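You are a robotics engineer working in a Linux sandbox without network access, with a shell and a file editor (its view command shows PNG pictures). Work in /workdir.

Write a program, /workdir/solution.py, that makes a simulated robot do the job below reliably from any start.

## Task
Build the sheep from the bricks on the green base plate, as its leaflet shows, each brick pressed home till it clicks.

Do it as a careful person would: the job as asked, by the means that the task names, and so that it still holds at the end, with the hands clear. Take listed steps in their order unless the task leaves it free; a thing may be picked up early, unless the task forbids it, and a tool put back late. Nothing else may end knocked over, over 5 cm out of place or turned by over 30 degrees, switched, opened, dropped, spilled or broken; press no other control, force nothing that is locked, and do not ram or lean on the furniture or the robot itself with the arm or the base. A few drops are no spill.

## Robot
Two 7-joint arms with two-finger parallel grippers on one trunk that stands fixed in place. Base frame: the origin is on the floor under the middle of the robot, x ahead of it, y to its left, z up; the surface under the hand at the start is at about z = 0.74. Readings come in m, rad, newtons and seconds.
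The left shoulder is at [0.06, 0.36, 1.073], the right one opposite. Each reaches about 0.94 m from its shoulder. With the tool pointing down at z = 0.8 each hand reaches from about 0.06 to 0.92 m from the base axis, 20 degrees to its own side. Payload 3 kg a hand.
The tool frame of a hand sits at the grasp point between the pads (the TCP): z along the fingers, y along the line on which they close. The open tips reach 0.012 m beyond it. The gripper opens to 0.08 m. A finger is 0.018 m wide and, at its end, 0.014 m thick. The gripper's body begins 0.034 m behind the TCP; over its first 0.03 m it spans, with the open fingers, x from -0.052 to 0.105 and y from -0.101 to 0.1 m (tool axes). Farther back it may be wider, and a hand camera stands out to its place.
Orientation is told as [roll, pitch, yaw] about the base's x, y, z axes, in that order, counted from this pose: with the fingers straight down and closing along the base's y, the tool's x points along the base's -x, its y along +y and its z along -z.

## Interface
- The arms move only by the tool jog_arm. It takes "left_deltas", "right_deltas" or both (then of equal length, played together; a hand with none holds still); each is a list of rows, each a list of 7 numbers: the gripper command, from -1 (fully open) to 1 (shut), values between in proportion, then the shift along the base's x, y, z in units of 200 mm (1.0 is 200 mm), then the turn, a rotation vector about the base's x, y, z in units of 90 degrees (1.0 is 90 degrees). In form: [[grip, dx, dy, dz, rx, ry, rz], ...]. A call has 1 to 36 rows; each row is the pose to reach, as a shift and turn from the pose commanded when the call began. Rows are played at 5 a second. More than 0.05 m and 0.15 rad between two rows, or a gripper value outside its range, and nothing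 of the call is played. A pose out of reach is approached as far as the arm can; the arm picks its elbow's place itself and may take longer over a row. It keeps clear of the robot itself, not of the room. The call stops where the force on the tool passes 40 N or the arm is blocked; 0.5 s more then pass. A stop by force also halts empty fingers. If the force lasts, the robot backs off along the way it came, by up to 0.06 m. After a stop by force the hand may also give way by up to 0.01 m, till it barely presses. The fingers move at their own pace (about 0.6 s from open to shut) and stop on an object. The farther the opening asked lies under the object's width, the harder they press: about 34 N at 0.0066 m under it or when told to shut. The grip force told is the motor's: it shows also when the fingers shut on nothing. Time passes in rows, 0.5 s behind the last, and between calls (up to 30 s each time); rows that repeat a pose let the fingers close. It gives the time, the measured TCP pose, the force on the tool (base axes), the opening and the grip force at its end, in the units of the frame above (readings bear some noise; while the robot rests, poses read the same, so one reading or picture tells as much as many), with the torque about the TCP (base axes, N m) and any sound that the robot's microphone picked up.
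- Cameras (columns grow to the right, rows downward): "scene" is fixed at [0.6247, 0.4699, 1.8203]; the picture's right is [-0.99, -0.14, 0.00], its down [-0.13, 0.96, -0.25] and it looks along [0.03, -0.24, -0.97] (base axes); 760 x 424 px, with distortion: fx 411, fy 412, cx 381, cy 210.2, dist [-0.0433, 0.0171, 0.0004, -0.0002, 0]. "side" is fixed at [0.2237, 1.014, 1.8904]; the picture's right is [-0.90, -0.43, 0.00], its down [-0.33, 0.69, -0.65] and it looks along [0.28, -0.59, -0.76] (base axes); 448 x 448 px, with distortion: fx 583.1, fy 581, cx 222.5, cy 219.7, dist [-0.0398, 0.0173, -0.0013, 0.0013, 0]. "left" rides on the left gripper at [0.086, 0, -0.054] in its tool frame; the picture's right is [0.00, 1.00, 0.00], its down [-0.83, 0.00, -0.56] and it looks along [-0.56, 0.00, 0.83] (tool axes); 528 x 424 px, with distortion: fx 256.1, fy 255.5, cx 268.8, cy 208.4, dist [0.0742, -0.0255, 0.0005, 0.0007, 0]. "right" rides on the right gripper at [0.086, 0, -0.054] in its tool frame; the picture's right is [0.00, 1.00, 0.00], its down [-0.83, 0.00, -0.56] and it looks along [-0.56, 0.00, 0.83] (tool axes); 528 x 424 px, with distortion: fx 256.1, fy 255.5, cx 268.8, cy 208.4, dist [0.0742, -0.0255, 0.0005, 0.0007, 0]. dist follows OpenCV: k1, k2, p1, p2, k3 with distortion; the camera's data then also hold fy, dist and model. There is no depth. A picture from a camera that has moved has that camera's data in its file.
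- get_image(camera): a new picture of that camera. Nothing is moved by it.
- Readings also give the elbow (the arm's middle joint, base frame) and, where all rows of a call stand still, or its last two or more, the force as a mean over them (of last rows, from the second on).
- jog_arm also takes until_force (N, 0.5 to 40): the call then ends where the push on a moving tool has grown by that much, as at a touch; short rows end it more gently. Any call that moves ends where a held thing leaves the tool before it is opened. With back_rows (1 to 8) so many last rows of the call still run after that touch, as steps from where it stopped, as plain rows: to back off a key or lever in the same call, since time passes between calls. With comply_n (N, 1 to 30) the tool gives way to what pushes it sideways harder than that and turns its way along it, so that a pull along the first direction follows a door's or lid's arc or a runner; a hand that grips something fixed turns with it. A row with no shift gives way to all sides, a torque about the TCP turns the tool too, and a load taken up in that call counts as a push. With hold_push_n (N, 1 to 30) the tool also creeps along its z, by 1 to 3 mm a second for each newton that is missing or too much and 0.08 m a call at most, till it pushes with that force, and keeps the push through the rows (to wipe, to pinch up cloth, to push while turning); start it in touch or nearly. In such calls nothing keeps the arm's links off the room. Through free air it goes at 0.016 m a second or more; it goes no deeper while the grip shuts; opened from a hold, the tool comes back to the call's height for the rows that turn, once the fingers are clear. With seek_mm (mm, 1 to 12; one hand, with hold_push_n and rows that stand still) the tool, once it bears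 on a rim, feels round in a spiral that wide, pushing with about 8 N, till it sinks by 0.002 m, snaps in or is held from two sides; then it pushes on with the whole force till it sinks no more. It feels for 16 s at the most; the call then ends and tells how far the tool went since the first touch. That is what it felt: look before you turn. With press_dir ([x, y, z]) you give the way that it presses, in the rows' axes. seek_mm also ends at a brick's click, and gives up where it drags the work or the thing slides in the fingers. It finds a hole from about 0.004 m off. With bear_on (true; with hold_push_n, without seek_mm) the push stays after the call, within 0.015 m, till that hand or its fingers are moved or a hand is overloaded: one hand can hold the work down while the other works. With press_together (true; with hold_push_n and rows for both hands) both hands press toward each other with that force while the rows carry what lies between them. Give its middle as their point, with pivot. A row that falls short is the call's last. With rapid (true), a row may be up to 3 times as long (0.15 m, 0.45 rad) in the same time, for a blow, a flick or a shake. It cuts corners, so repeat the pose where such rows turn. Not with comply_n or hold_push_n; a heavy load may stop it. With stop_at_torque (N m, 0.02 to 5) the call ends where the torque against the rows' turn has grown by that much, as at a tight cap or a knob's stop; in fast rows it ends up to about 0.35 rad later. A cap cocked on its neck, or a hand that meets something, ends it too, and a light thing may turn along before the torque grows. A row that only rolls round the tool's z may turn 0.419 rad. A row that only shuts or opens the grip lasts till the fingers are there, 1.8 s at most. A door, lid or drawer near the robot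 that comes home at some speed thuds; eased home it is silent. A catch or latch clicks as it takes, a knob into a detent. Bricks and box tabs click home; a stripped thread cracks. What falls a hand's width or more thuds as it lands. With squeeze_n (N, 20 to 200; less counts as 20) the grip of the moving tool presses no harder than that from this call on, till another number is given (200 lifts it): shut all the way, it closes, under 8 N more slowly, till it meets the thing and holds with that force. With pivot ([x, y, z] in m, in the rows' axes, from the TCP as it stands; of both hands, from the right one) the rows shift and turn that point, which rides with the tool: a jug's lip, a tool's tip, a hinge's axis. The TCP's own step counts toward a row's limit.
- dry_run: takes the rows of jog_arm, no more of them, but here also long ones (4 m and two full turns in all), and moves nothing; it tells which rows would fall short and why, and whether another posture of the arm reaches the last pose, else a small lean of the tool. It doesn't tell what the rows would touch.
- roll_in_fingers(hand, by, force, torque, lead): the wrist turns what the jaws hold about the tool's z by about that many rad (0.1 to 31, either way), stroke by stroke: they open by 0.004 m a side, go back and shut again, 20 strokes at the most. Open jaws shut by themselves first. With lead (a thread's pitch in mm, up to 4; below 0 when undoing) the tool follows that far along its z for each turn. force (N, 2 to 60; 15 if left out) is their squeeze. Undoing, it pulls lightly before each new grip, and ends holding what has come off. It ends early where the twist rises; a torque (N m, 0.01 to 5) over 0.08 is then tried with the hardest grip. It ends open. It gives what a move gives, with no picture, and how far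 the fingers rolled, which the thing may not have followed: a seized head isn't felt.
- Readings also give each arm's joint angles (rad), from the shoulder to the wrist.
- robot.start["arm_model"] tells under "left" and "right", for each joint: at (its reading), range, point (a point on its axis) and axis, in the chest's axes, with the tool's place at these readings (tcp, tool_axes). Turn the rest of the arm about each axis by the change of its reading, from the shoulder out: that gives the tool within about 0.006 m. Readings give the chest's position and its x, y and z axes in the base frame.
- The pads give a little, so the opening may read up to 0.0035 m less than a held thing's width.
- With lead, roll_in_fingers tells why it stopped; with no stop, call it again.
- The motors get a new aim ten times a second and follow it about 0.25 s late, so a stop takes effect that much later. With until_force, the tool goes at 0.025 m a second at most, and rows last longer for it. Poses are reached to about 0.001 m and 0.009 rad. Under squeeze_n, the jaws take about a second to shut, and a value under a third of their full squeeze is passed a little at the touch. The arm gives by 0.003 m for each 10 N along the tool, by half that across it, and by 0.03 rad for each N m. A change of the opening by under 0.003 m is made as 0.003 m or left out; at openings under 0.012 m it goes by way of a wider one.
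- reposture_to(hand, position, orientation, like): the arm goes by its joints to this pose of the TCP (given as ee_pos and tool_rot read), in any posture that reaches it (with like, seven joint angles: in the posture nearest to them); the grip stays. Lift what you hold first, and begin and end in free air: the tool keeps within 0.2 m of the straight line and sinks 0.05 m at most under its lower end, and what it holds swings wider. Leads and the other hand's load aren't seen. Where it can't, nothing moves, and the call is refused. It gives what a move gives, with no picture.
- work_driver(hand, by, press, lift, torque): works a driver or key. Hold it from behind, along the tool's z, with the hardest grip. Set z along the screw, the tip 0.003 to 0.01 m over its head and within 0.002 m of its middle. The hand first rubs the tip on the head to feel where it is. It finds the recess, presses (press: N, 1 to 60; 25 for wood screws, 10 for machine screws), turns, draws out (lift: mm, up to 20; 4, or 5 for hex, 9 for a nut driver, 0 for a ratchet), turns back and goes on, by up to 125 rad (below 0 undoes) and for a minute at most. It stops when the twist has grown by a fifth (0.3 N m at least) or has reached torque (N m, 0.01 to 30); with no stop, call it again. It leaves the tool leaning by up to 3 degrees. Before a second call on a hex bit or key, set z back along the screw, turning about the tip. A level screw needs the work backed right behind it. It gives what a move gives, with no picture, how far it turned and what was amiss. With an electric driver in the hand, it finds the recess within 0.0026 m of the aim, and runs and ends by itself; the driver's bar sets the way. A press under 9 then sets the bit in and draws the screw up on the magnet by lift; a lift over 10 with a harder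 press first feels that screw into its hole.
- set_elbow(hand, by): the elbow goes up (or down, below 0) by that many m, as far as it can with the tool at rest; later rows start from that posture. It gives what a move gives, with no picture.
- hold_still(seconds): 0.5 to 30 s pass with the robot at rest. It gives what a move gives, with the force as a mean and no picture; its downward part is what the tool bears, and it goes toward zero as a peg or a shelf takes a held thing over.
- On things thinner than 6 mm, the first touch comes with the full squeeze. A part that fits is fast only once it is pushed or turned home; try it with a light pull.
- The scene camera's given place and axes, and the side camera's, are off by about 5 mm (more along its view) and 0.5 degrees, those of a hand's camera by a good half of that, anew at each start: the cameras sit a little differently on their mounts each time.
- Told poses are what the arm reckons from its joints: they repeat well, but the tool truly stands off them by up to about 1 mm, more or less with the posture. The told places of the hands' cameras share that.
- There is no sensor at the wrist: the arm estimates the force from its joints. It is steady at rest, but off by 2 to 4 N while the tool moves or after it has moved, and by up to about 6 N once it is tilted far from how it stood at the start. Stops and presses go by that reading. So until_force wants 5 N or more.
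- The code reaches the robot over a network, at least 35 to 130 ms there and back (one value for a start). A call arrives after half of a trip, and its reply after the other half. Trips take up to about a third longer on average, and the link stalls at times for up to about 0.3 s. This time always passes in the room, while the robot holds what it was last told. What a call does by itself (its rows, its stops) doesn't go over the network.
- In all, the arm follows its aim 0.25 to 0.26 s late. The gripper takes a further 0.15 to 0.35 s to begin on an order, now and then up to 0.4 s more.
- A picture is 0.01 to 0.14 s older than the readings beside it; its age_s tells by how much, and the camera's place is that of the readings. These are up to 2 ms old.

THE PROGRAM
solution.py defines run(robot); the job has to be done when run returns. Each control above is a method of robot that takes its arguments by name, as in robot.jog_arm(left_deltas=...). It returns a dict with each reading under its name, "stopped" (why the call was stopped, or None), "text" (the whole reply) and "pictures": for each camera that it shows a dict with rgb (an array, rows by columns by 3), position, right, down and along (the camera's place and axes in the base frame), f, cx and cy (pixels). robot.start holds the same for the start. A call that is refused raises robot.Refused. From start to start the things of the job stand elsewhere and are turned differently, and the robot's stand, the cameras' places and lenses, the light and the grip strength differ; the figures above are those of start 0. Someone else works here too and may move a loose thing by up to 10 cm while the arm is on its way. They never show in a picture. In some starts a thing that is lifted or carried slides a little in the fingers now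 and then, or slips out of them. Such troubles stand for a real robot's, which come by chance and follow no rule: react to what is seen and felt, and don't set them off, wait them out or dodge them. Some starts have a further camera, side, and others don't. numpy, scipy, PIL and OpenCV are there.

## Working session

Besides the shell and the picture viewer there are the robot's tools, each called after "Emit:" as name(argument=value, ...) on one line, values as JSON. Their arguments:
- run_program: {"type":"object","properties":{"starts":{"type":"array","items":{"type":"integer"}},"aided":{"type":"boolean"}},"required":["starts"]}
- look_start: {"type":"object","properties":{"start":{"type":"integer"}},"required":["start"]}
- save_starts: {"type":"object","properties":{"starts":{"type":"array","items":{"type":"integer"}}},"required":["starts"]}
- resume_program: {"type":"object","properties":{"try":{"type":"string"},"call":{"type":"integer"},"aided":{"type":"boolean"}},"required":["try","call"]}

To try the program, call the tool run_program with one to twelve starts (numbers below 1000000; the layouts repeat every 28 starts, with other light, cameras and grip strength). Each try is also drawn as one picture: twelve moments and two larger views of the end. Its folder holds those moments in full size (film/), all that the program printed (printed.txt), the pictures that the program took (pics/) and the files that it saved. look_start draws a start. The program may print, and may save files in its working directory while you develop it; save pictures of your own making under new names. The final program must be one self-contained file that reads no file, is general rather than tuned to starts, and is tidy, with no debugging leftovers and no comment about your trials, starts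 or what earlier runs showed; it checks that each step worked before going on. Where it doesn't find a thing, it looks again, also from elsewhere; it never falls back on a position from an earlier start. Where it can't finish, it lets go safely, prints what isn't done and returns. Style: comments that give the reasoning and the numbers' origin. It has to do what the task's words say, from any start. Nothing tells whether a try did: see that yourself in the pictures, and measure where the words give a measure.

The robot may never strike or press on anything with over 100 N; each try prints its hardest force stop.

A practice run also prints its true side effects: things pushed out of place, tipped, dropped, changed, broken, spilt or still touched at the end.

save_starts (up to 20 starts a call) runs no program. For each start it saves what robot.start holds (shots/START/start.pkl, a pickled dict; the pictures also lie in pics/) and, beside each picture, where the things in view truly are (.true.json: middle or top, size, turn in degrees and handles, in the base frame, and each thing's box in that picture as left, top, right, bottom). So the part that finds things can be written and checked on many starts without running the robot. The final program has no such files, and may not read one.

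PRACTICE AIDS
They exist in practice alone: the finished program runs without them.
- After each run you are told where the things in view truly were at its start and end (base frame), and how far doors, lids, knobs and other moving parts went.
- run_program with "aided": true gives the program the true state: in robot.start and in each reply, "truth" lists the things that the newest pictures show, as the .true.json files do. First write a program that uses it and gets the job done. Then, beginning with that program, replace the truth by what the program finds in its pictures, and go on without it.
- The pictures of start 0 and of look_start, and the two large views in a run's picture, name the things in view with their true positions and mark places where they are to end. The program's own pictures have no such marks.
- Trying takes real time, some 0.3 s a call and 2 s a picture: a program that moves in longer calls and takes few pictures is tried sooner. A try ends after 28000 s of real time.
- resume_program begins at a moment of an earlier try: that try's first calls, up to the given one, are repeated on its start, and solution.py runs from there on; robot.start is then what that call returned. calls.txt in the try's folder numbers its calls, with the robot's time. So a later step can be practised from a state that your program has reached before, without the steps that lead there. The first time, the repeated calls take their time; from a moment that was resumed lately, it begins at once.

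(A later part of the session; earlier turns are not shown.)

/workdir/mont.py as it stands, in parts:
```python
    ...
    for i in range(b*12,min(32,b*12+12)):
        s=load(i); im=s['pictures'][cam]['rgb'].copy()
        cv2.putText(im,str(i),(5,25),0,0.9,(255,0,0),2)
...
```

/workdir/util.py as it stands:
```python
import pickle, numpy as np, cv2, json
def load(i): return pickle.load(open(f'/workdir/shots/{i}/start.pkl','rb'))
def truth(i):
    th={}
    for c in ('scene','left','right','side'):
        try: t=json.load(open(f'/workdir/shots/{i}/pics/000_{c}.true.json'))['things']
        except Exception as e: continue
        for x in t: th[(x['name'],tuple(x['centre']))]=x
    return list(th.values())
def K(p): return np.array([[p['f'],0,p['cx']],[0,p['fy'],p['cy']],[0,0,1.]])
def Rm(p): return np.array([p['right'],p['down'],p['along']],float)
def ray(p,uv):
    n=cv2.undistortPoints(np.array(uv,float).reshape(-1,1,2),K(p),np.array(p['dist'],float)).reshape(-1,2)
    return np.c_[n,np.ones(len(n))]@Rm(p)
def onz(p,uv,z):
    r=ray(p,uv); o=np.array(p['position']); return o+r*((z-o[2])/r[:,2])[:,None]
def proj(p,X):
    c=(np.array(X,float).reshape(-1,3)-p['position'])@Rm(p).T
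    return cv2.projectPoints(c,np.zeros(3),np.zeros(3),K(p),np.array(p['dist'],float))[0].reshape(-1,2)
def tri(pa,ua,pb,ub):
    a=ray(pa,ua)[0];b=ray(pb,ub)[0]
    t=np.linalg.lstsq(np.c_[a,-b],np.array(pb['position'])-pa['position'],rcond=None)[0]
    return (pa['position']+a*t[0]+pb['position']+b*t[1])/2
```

View /workdir/pics/a.png

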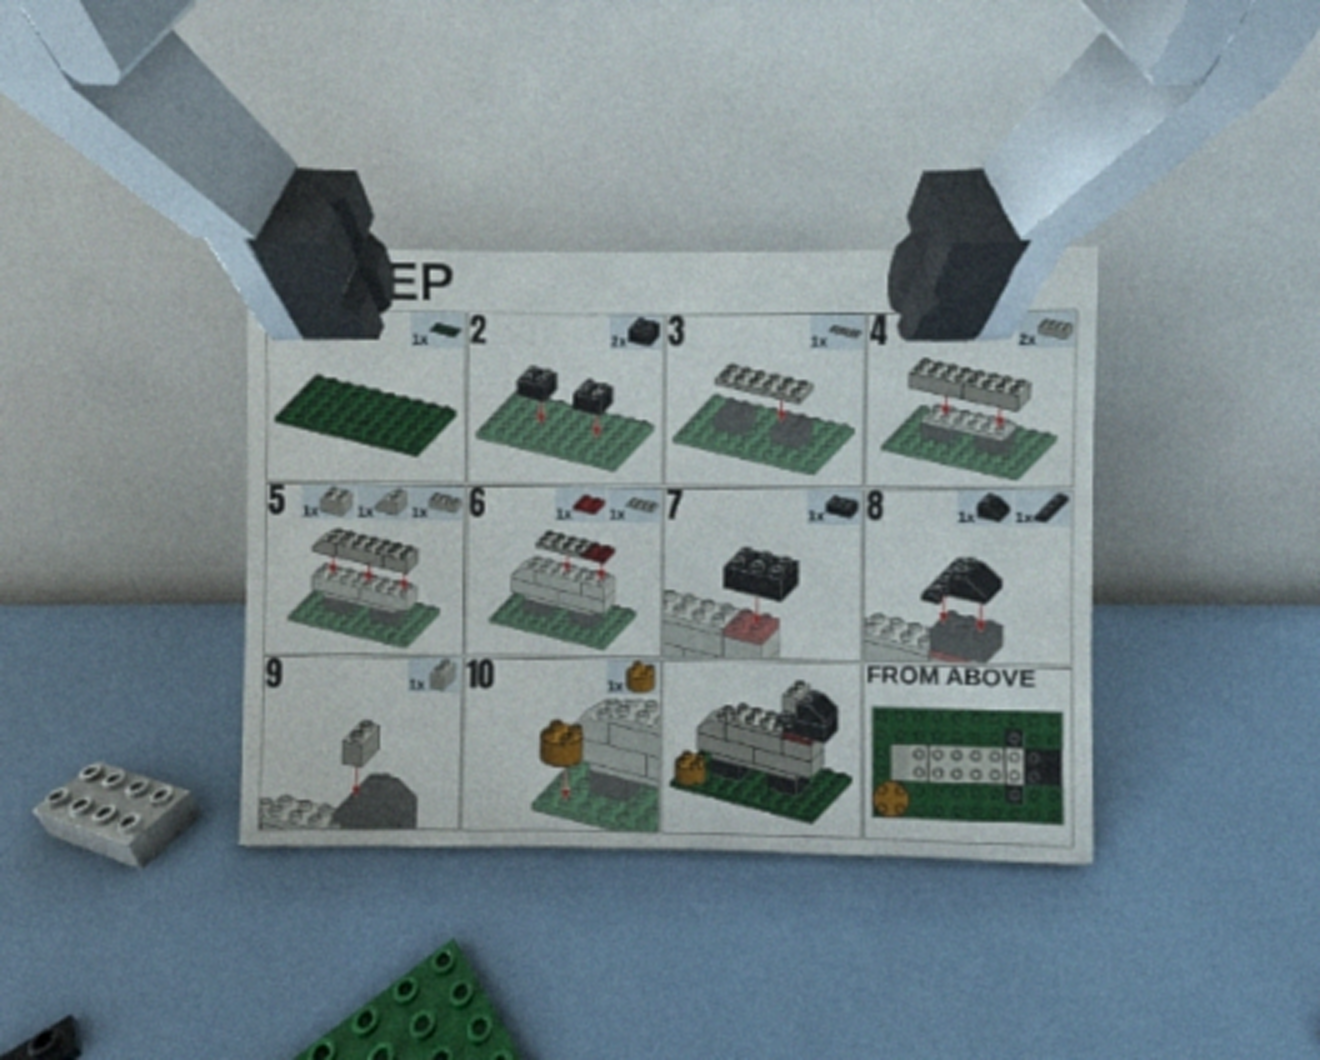

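```bash
cd /workdir; python3 - <<'E'
from util import *
L=pickle.load(open('runs/004_start0/leaf.pkl','rb'))[1:]
L=L[0:4]+L[4:8][::-1]+L[8:12]
def und(p):
    im=p['rgb']; Kn=K(p).copy(); Kn[0,0]*=4.5;Kn[1,1]*=4.5; Kn[0,2]=480;Kn[1,2]=420
    m=cv2.initUndistortRectifyMap(K(p),np.array(p['dist']),None,Kn,(960,840),cv2.CV_32FC1)
    o=cv2.remap(im,m[0],m[1],cv2.INTER_CUBIC)[::-1,::-1]
    return (255*np.clip(o/190.,0,1)**0.7).astype(np.uint8)
U=[und(p) for p in L]
for k in range(3):
    cv2.imwrite(f'pics/leaf{k}.png',np.vstack([np.hstack(U[4*k:4*k+2]),np.hstack(U[4*k+2:4*k+4])])[:,:,::-1])
E
```

```text
(no output)
```

View /workdir/pics/leaf0.png

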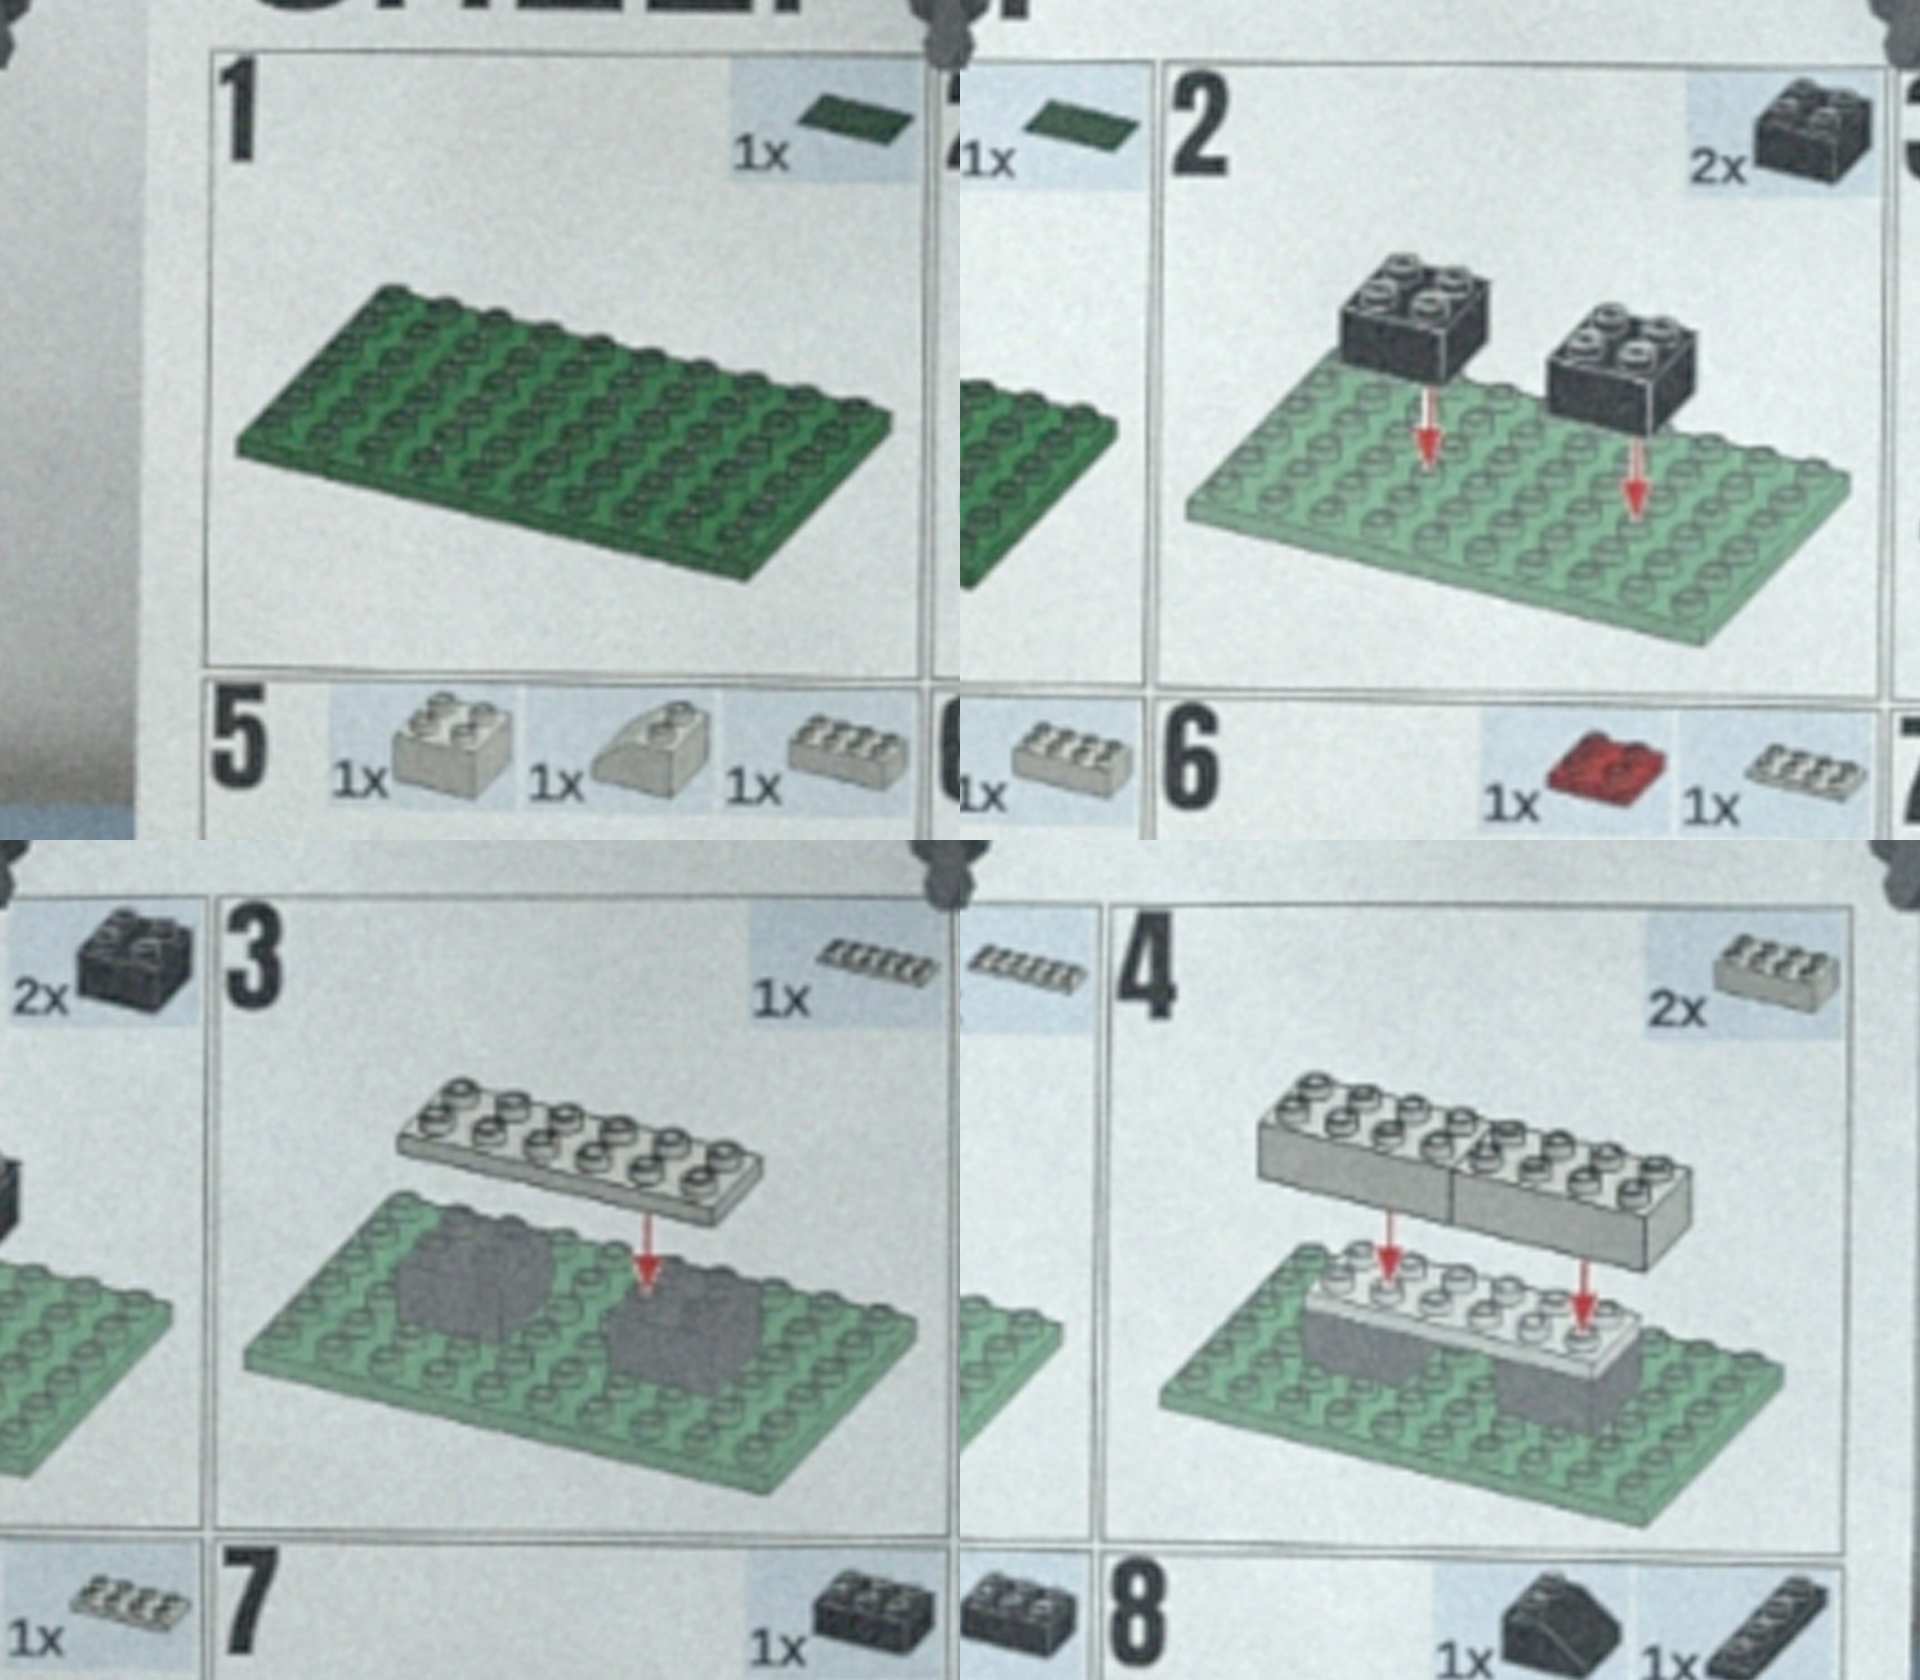

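View /workdir/pics/leaf1.png

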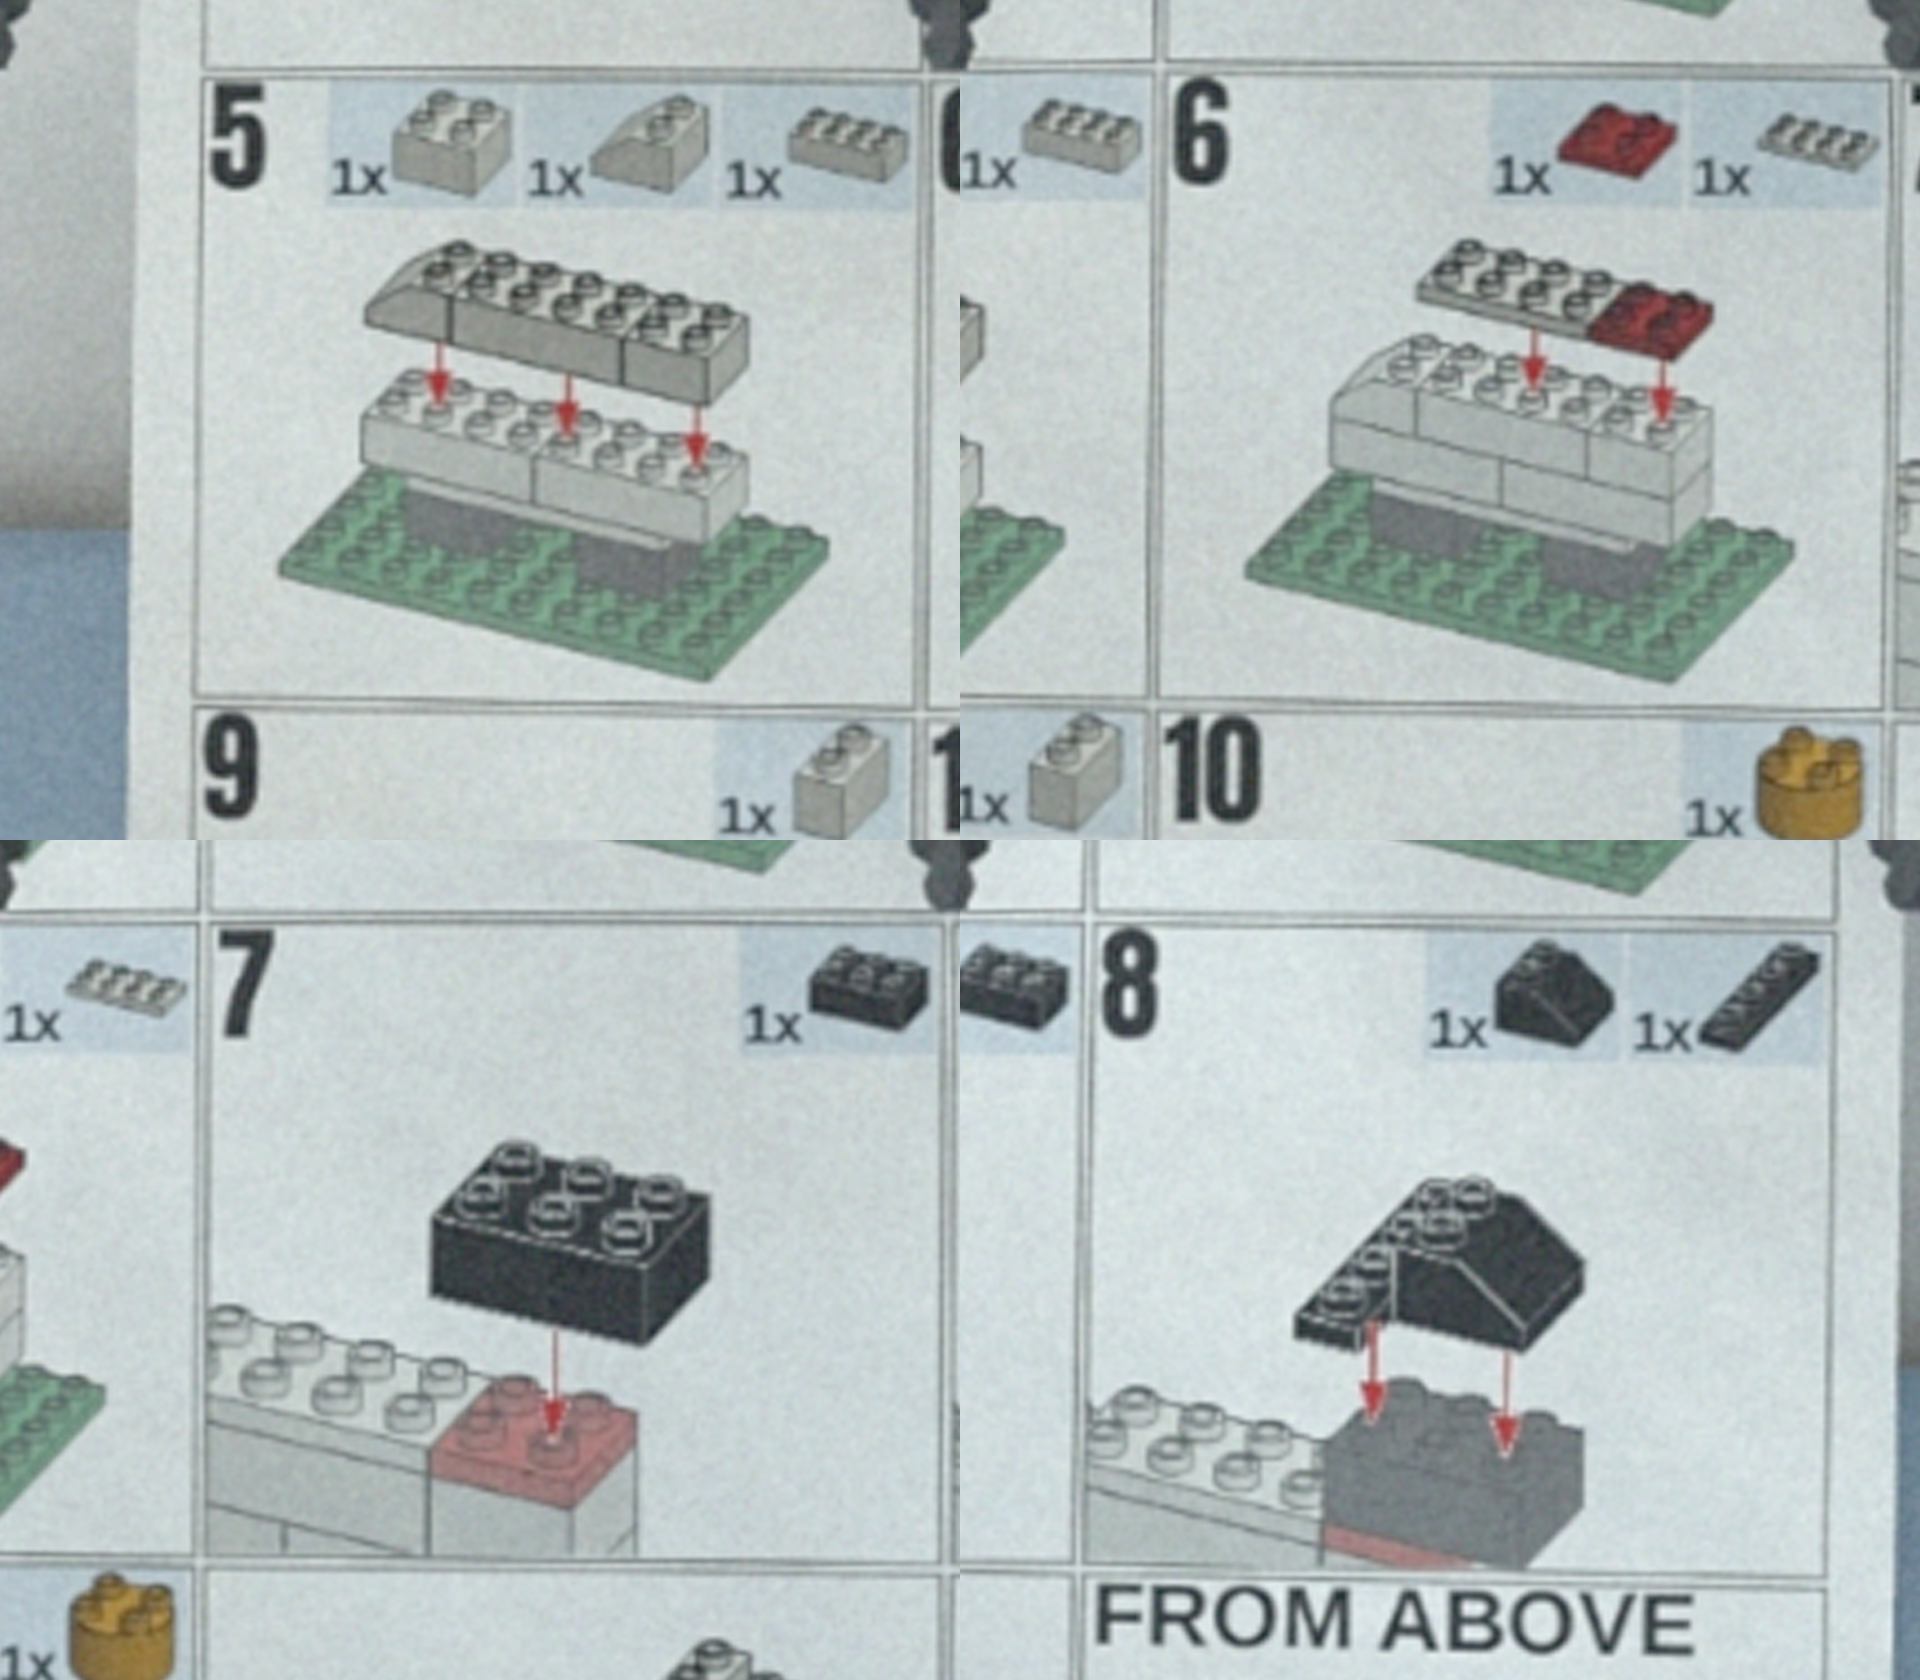

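View /workdir/pics/leaf2.png

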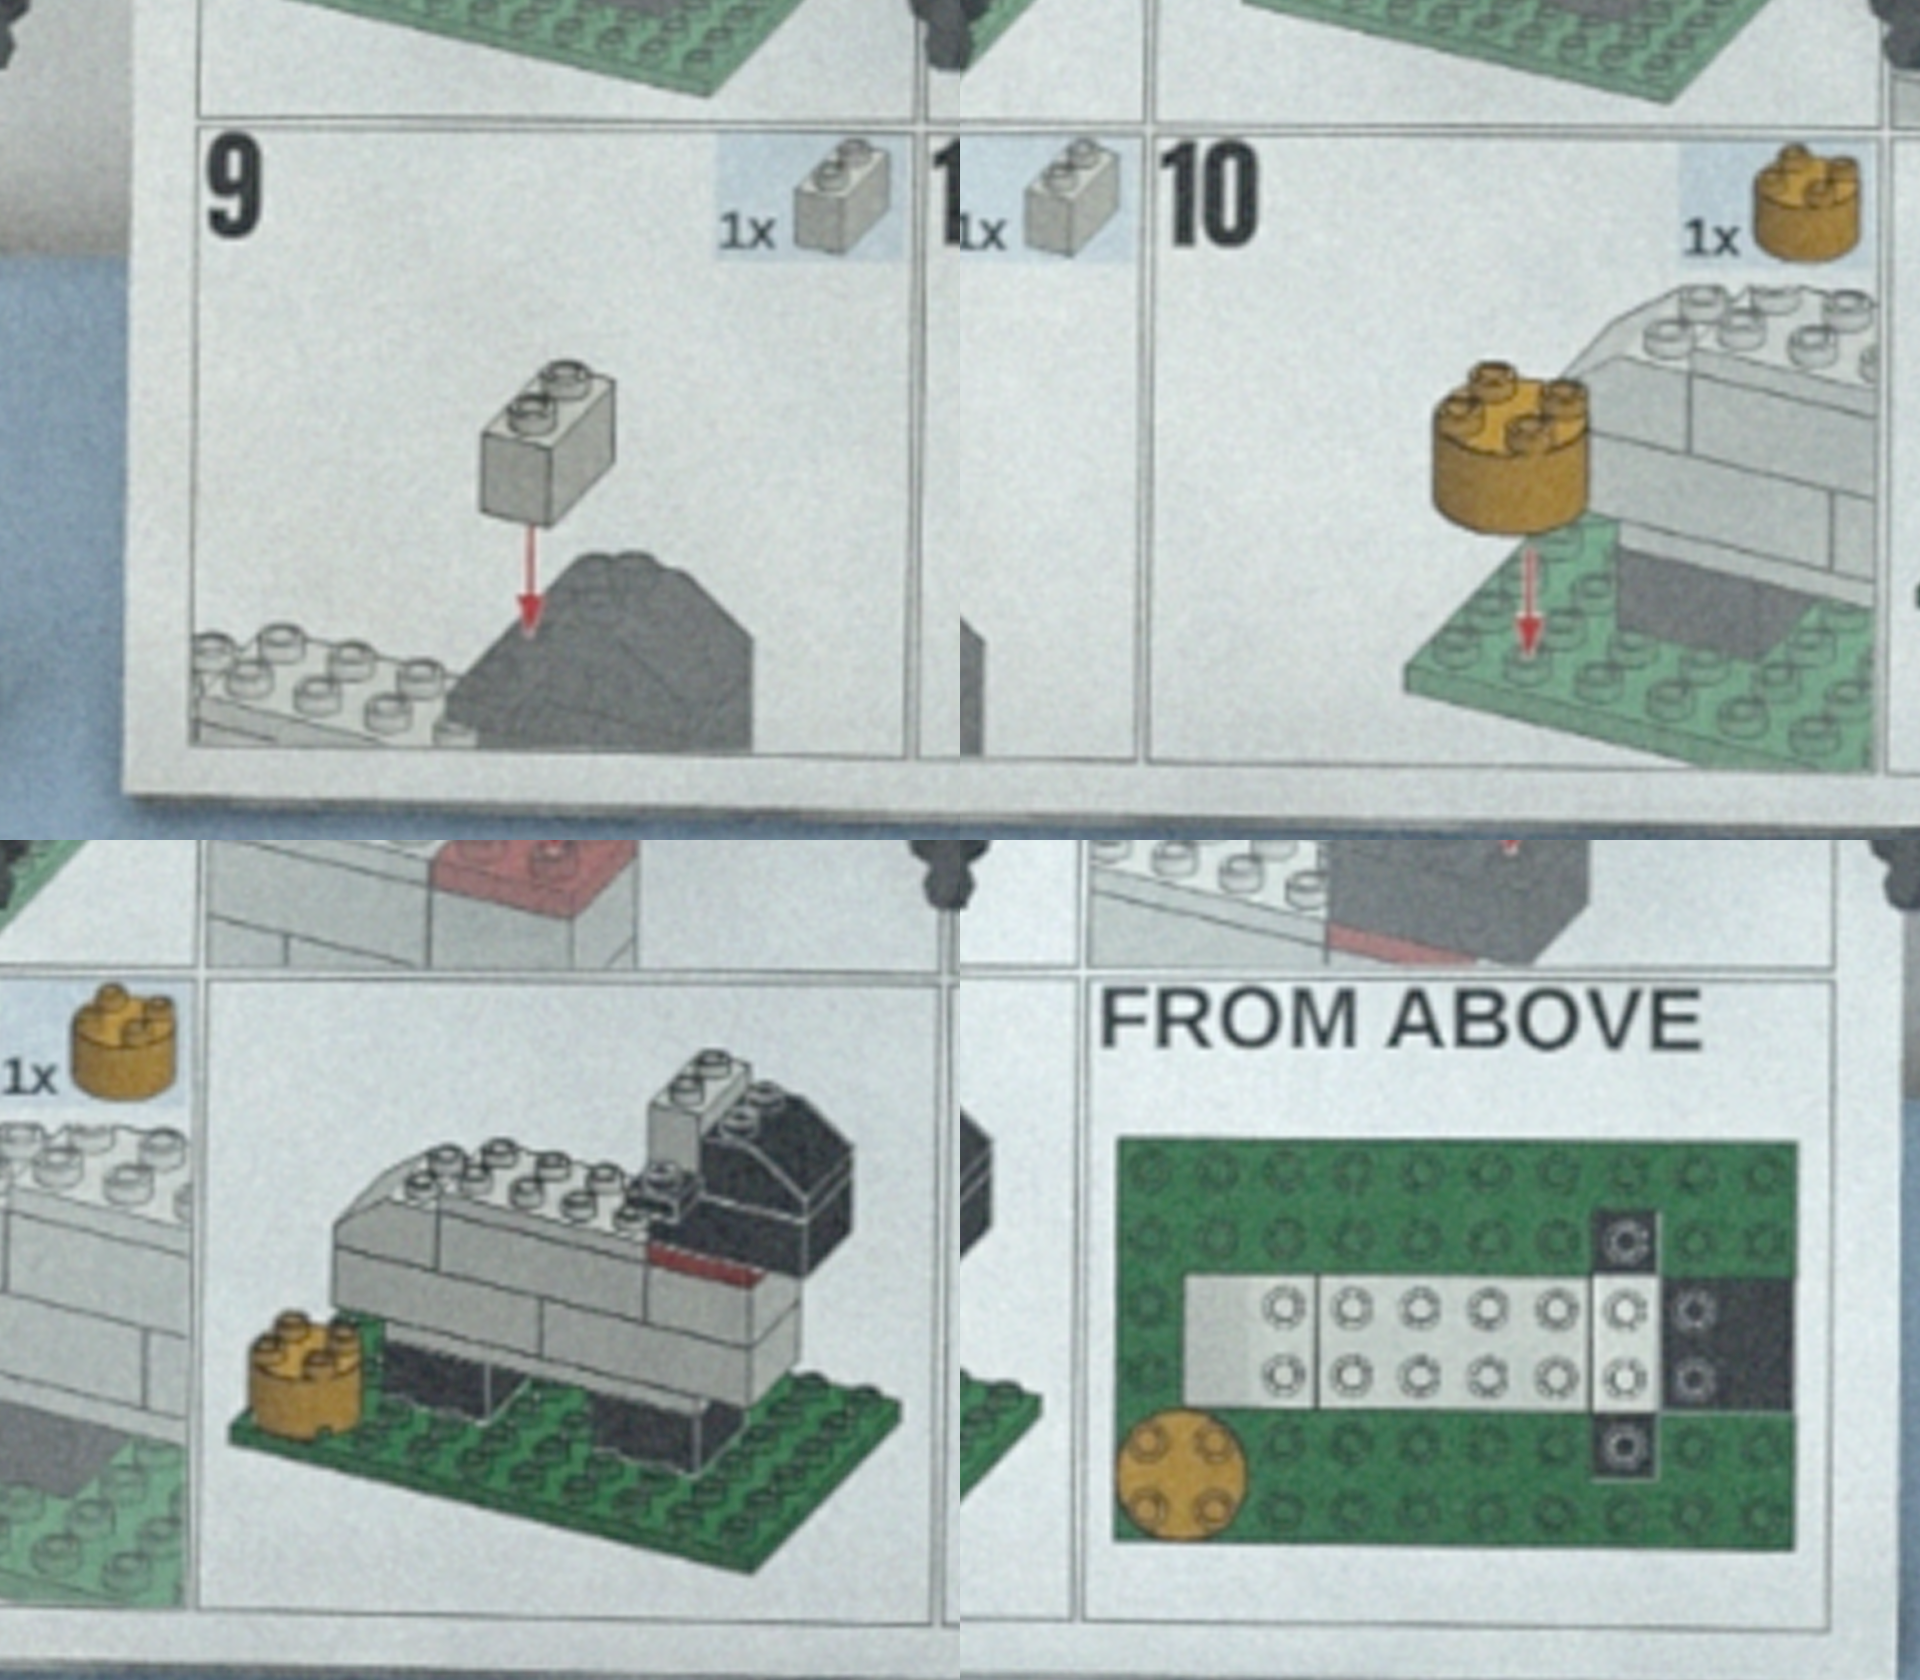

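```bash
cd /workdir
cat > kin.py <<'E'
import numpy as np
from scipy.spatial.transform import Rotation as Rot
R0=np.diag([-1.,1,-1])
def rod(a,t):
    K=np.array([[0,-a[2],a[1]],[a[2],0,-a[0]],[-a[1],a[0],0]]); return np.eye(3)+np.sin(t)*K+(1-np.cos(t))*K@K
class Arm:
    def __init__(s,start,h):
        m=start['arm_model'][h]; c=np.array(start['chest position'])
        s.q0=np.array(m['at']); s.lim=np.array(m['range']); s.pt=np.array(m['point'])+c; s.ax=np.array(m['axis']); s.ax/=np.linalg.norm(s.ax,axis=1)[:,None]
        s.p=np.array(m['tcp'])+c; s.R=np.array(m['tool_axes']).T
    def fk(s,q):
        R=np.eye(3);t=np.zeros(3);A=[];P=[]
        for i in range(7):
            a=R@s.ax[i];p=R@s.pt[i]+t;A.append(a);P.append(p)
            Q=rod(a,q[i]-s.q0[i]); R=Q@R; t=Q@(t-p)+p
        p=R@s.p+t;A=np.array(A);P=np.array(P)
        return p,R@s.R,np.vstack([np.cross(A,p-P).T,A.T]),P
    def ik(s,p,R,q=None,n=100):
        q=s.q0.copy() if q is None else np.array(q,float)
        for _ in range(n):
            a,B,J,_=s.fk(q); e=np.r_[p-a,Rot.from_matrix(R@B.T).as_rotvec()]
            if np.abs(e).max()<1e-4: break
            d=J.T@np.linalg.solve(J@J.T+1e-3*np.eye(6),e); d*=min(1,0.3/np.abs(d).max())
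            q=np.clip(q+d,s.lim[:,0],s.lim[:,1])
        return q,np.linalg.norm(e[:3]),np.linalg.norm(e[3:])
E
python3 - <<'E'
from util import *; from kin import *
s=load(0); L=Arm(s,'left')
for z in (0.755,0.8,0.9,1.0):
  for tilt in (0,15,30,45):
    R=Rot.from_euler('y',-tilt,degrees=True).as_matrix()@R0
    q=None
    for x in np.arange(0.7,1.1,0.005):
        q2,a,b=L.ik(np.array([x,0.36,z]),R,q)
        if a>1e-3: break
        q=q2
    print(z,tilt,round(x-0.065,3),q.round(2),end=' | ')
  print()
for i in range(28):
    for x in truth(i):
        c=np.array(x['centre']); l=np.linalg.norm(c[:2]-[0.06,0.36]); r=np.linalg.norm(c[:2]-[0.06,-0.36])
        if min(l,r)>0.775: print(i,x['name'],x['centre'],x['yaw'],'%.3f %.3f'%(l,r))
E
```

```text
0.755 0 0.795 [-0.02  1.36  0.05  0.67 -0.05  1.11  0.01] | 0.755 15 0.845 [-0.01  1.51  0.03  0.47 -0.04  0.9   0.01] | 0.755 30 0.875 [-0.01  1.53  0.02  0.55 -0.03  0.54  0.01] | Traceback (most recent call last):
  File "<stdin>", line 11, in <module>
AttributeError: 'NoneType' object has no attribute 'round'
```

```bash
cd /workdir; python3 - <<'E'
from util import *
L=pickle.load(open('runs/004_start0/leaf.pkl','rb'))[0]
ref=cv2.resize(L['rgb'][::-1,::-1],None,fx=2.5,fy=2.5,interpolation=cv2.INTER_CUBIC)
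H=cv2.getPerspectiveTransform(np.float32([[248,249],[1098,249],[1093,862],[239,844]]),np.float32([[0,0],[420,0],[420,297],[0,297]]))
T=cv2.warpPerspective(cv2.GaussianBlur(ref,(0,0),1),H,(420,297))
sift=cv2.SIFT_create(contrastThreshold=0.01)
g=lambda x:cv2.cvtColor(x,cv2.COLOR_RGB2GRAY)
ks=[]
for sy in (1,0.7,0.5):
    k,d=sift.detectAndCompute(g(cv2.resize(T,None,fx=1,fy=sy,interpolation=cv2.INTER_AREA)),None); ks.append((np.float32([(a.pt[0],a.pt[1]/sy) for a in k]),d))
out=[]
for i in range(28):
    s=load(i); best=(0,None)
    for c,p in s['pictures'].items():
        im=cv2.resize(p['rgb'],None,fx=2,fy=2,interpolation=cv2.INTER_CUBIC)
        k,d=sift.detectAndCompute(g(im),None)
        for kp,dd in ks:
            m=[a for a,b in cv2.BFMatcher().knnMatch(dd,d,2) if a.distance<0.8*b.distance]
            if len(m)<10: continue
            Hh,inl=cv2.findHomography(np.float32([k[a.trainIdx].pt for a in m]),kp[[a.queryIdx for a in m]],cv2.RANSAC,3)
            if Hh is not None and inl.sum()>best[0] and c in('scene','side'): best=(inl.sum(),cv2.warpPerspective(im,Hh,(420,297)))
    o=best[1] if best[1] is not None else np.zeros_like(T)
    o=(np.clip(o/np.percentile(o,95),0,1)*240).astype(np.uint8)[180:,100:]
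    cv2.putText(o,str(i),(2,15),0,0.5,(255,0,0),1); out.append(o)
m=np.vstack([np.hstack(out[r:r+4]) for r in range(0,28,4)])
cv2.imwrite('pics/a.png',m[:,:,::-1])
E
```

```text
(no output)
```

View /workdir/pics/a.png

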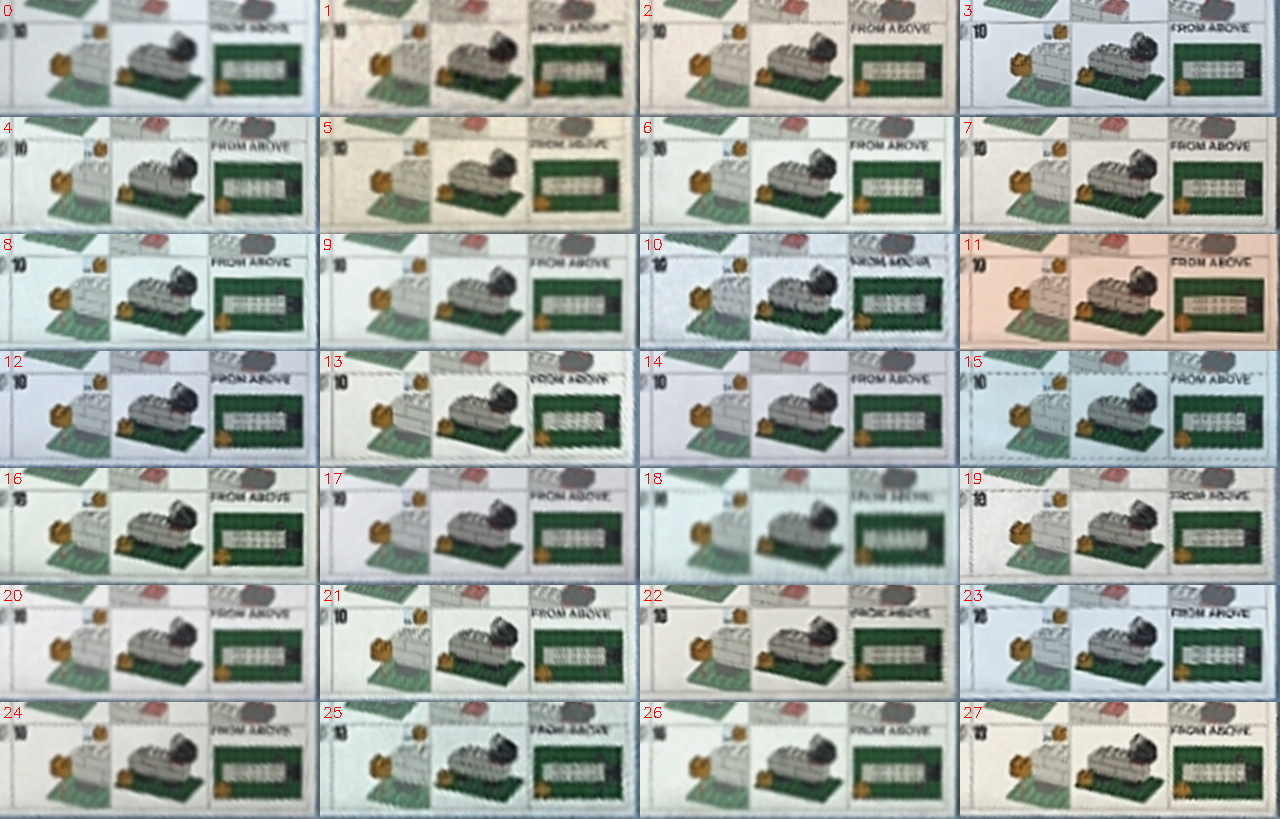

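```bash
cd /workdir; python3 - <<'E'
from util import *; from kin import *
s=load(0); L=Arm(s,'left')
for z in (0.755,0.8,0.9,1.0):
  for tilt in (0,15,30):
    R=Rot.from_euler('y',-tilt,degrees=True).as_matrix()@R0
    q=L.q0
    for x in np.arange(0.8,1.1,0.005):
        q2,a,b=L.ik(np.array([x,0.36,z]),R,q)
        if a>1e-3: break
        q=q2
    print(z,tilt,round(x-0.065,3),end=' | ')
  print()
for i in range(28):
    for x in truth(i):
        c=np.array(x['centre']); l=np.linalg.norm(c[:2]-[0.06,0.36]); r=np.linalg.norm(c[:2]-[0.06,-0.36])
        if min(l,r)>0.775: print(i,x['name'],x['centre'][:2],x['yaw'],'%.3f %.3f'%(l,r))
E
cat > solution.py <<'E'
import numpy as np, pickle
from scipy.spatial.transform import Rotation as Rot
R0=np.diag([-1.,1,-1])
def pose(r,h): return np.array(r[h+'_ee_pos']), Rot.from_euler('xyz',r[h+'_tool_rot']).as_matrix()@R0
def E(s,a): return Rot.from_euler(s,a,degrees=True).as_matrix()
def run(robot):
    st={'r':robot.start}
    def move(h,p,R,g=-1,extra=1):
        p0,Ra=pose(st['r'],h)
        d=np.array(p)-p0; w=Rot.from_matrix(R@Ra.T).as_rotvec()
        n=int(max(1,np.ceil(np.linalg.norm(d)/0.04),np.ceil(np.linalg.norm(w)/0.12)))
        rows=[[g,*(d*k/n/0.2),*(w*k/n/(np.pi/2))] for k in range(1,n+1)]
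        rows+=[rows[-1]]*extra
        st['r']=robot.jog_arm(**{h+'_deltas':rows})
        print(st['r']['stopped'],st['r'][h+'_ee_pos'],st['r'][h+'_tool_rot'],st['r'][h+'_opening'])
        return st['r']
    out=[]
    def shot(c):
        g=robot.get_image(camera=c); out.append((c,g['pictures'][c],{k:v for k,v in st['r'].items() if k!='pictures'},g.get('truth')))
    move('left',[0.5,0.3,1.0],R0)
    R=E('z',90)@E('y',-56)@R0
    move('right',np.array([0.5,0.03,1.04])-R@[0.086,0,-0.054],R)
    shot('right')
    for yaw,g in ((90,-1),(90,0.2),(90,1),(-90,0.2),(0,0.2)):
        if yaw==-90: move('left',[0.5,0.3,1.0],R0,g)
        move('left',[0.5,0.3,1.0],E('z',yaw)@R0,g,4); shot('right'); shot('left')
    print(st['r']['text']); print(st['r'].get('truth'))
    print(robot.dry_run(left_deltas=[[0,1,0,0,0,0,0],[0,2,0,-1,0,0,0]]))
    pickle.dump(out,open('out.pkl','wb'))
E
```

```text
0.755 0 0.795 | 0.755 15 0.845 | 0.755 30 0.875 | 
0.8 0 0.805 | 0.8 15 0.85 | 0.8 30 0.885 | 
0.9 0 0.805 | 0.9 15 0.855 | 0.9 30 0.895 | 
1.0 0 0.795 | 1.0 15 0.85 | 1.0 30 0.895 | 
0 white two-by-four brick [0.832, 0.516] 71.0 0.788 1.168
1 white two-by-two sloped brick [0.85, 0.645] 74.0 0.840 1.278
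1 yellow round brick [0.873, -0.01] 66.0 0.893 0.885
3 white two-by-two brick [0.883, -0.044] 25.0 0.917 0.882
4 black two-by-two sloped brick [0.788, -0.026] -167.0 0.824 0.801
4 white one-by-two brick [0.806, 0.111] -178.0 0.786 0.882
5 white one-by-two brick [0.831, 0.692] -43.0 0.839 1.304
6 white one-by-two brick [0.791, 0.698] -87.0 0.805 1.286
7 black two-by-two sloped brick [0.775, -0.024] -136.0 0.812 0.790
7 white one-by-two brick [0.915, 0.464] -122.0 0.861 1.187
8 white one-by-two brick [0.878, 0.331] 130.0 0.819 1.071
8 yellow round brick [0.835, 0.26] -99.0 0.781 0.992
9 black two-by-three brick [0.811, 0.073] -86.0 0.804 0.867
10 white two-by-four brick [0.781, 0.682] 97.0 0.790 1.267
11 black two-by-three brick [0.864, -0.045] -28.0 0.900 0.864
14 white two-by-two sloped brick [0.874, 0.134] 86.0 0.845 0.952
14 black two-by-three brick [0.793, -0.032] 110.0 0.831 0.803
16 black two-by-two brick [0.858, 0.37] 87.0 0.798 1.082
16 white two-by-four brick [0.861, 0.493] -22.0 0.812 1.170
16 black two-by-three brick [0.772, -0.039] 87.0 0.816 0.781
16 yellow round brick [0.859, -0.13] -169.0 0.937 0.831
17 black two-by-two brick [0.831, -0.041] 111.0 0.869 0.834
17 white two-by-six building plate [0.805, 0.069] -168.0 0.800 0.860
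18 red two-by-two building plate [0.786, 0.034] 5.0 0.796 0.826
19 black two-by-two brick [0.818, 0.644] 61.0 0.809 1.258
19 red two-by-two building plate [0.847, -0.077] 172.0 0.900 0.836
19 black two-by-two sloped brick [0.839, 0.009] -65.0 0.854 0.862
20 black one-by-four building plate [0.873, 0.53] -62.0 0.831 1.205
20 black two-by-two sloped brick [0.809, -0.134] -20.0 0.897 0.782
21 white two-by-six building plate [0.799, 0.1] 143.0 0.783 0.870
21 red two-by-two building plate [0.797, -0.014] -47.0 0.826 0.814
23 red two-by-two building plate [0.771, 0.039] -168.0 0.780 0.815
24 black two-by-three brick [0.788, -0.031] 95.0 0.826 0.799
25 white two-by-four brick [0.9, 0.597] 46.0 0.873 1.273
25 white two-by-two sloped brick [0.861, 0.713] 57.0 0.875 1.339
25 red two-by-two building plate [0.785, 0.021] 27.0 0.800 0.819
26 black two-by-three brick [0.792, 0.08] -120.0 0.784 0.854
27 white two-by-four brick [0.779, 0.779] -111.0 0.832 1.347
```

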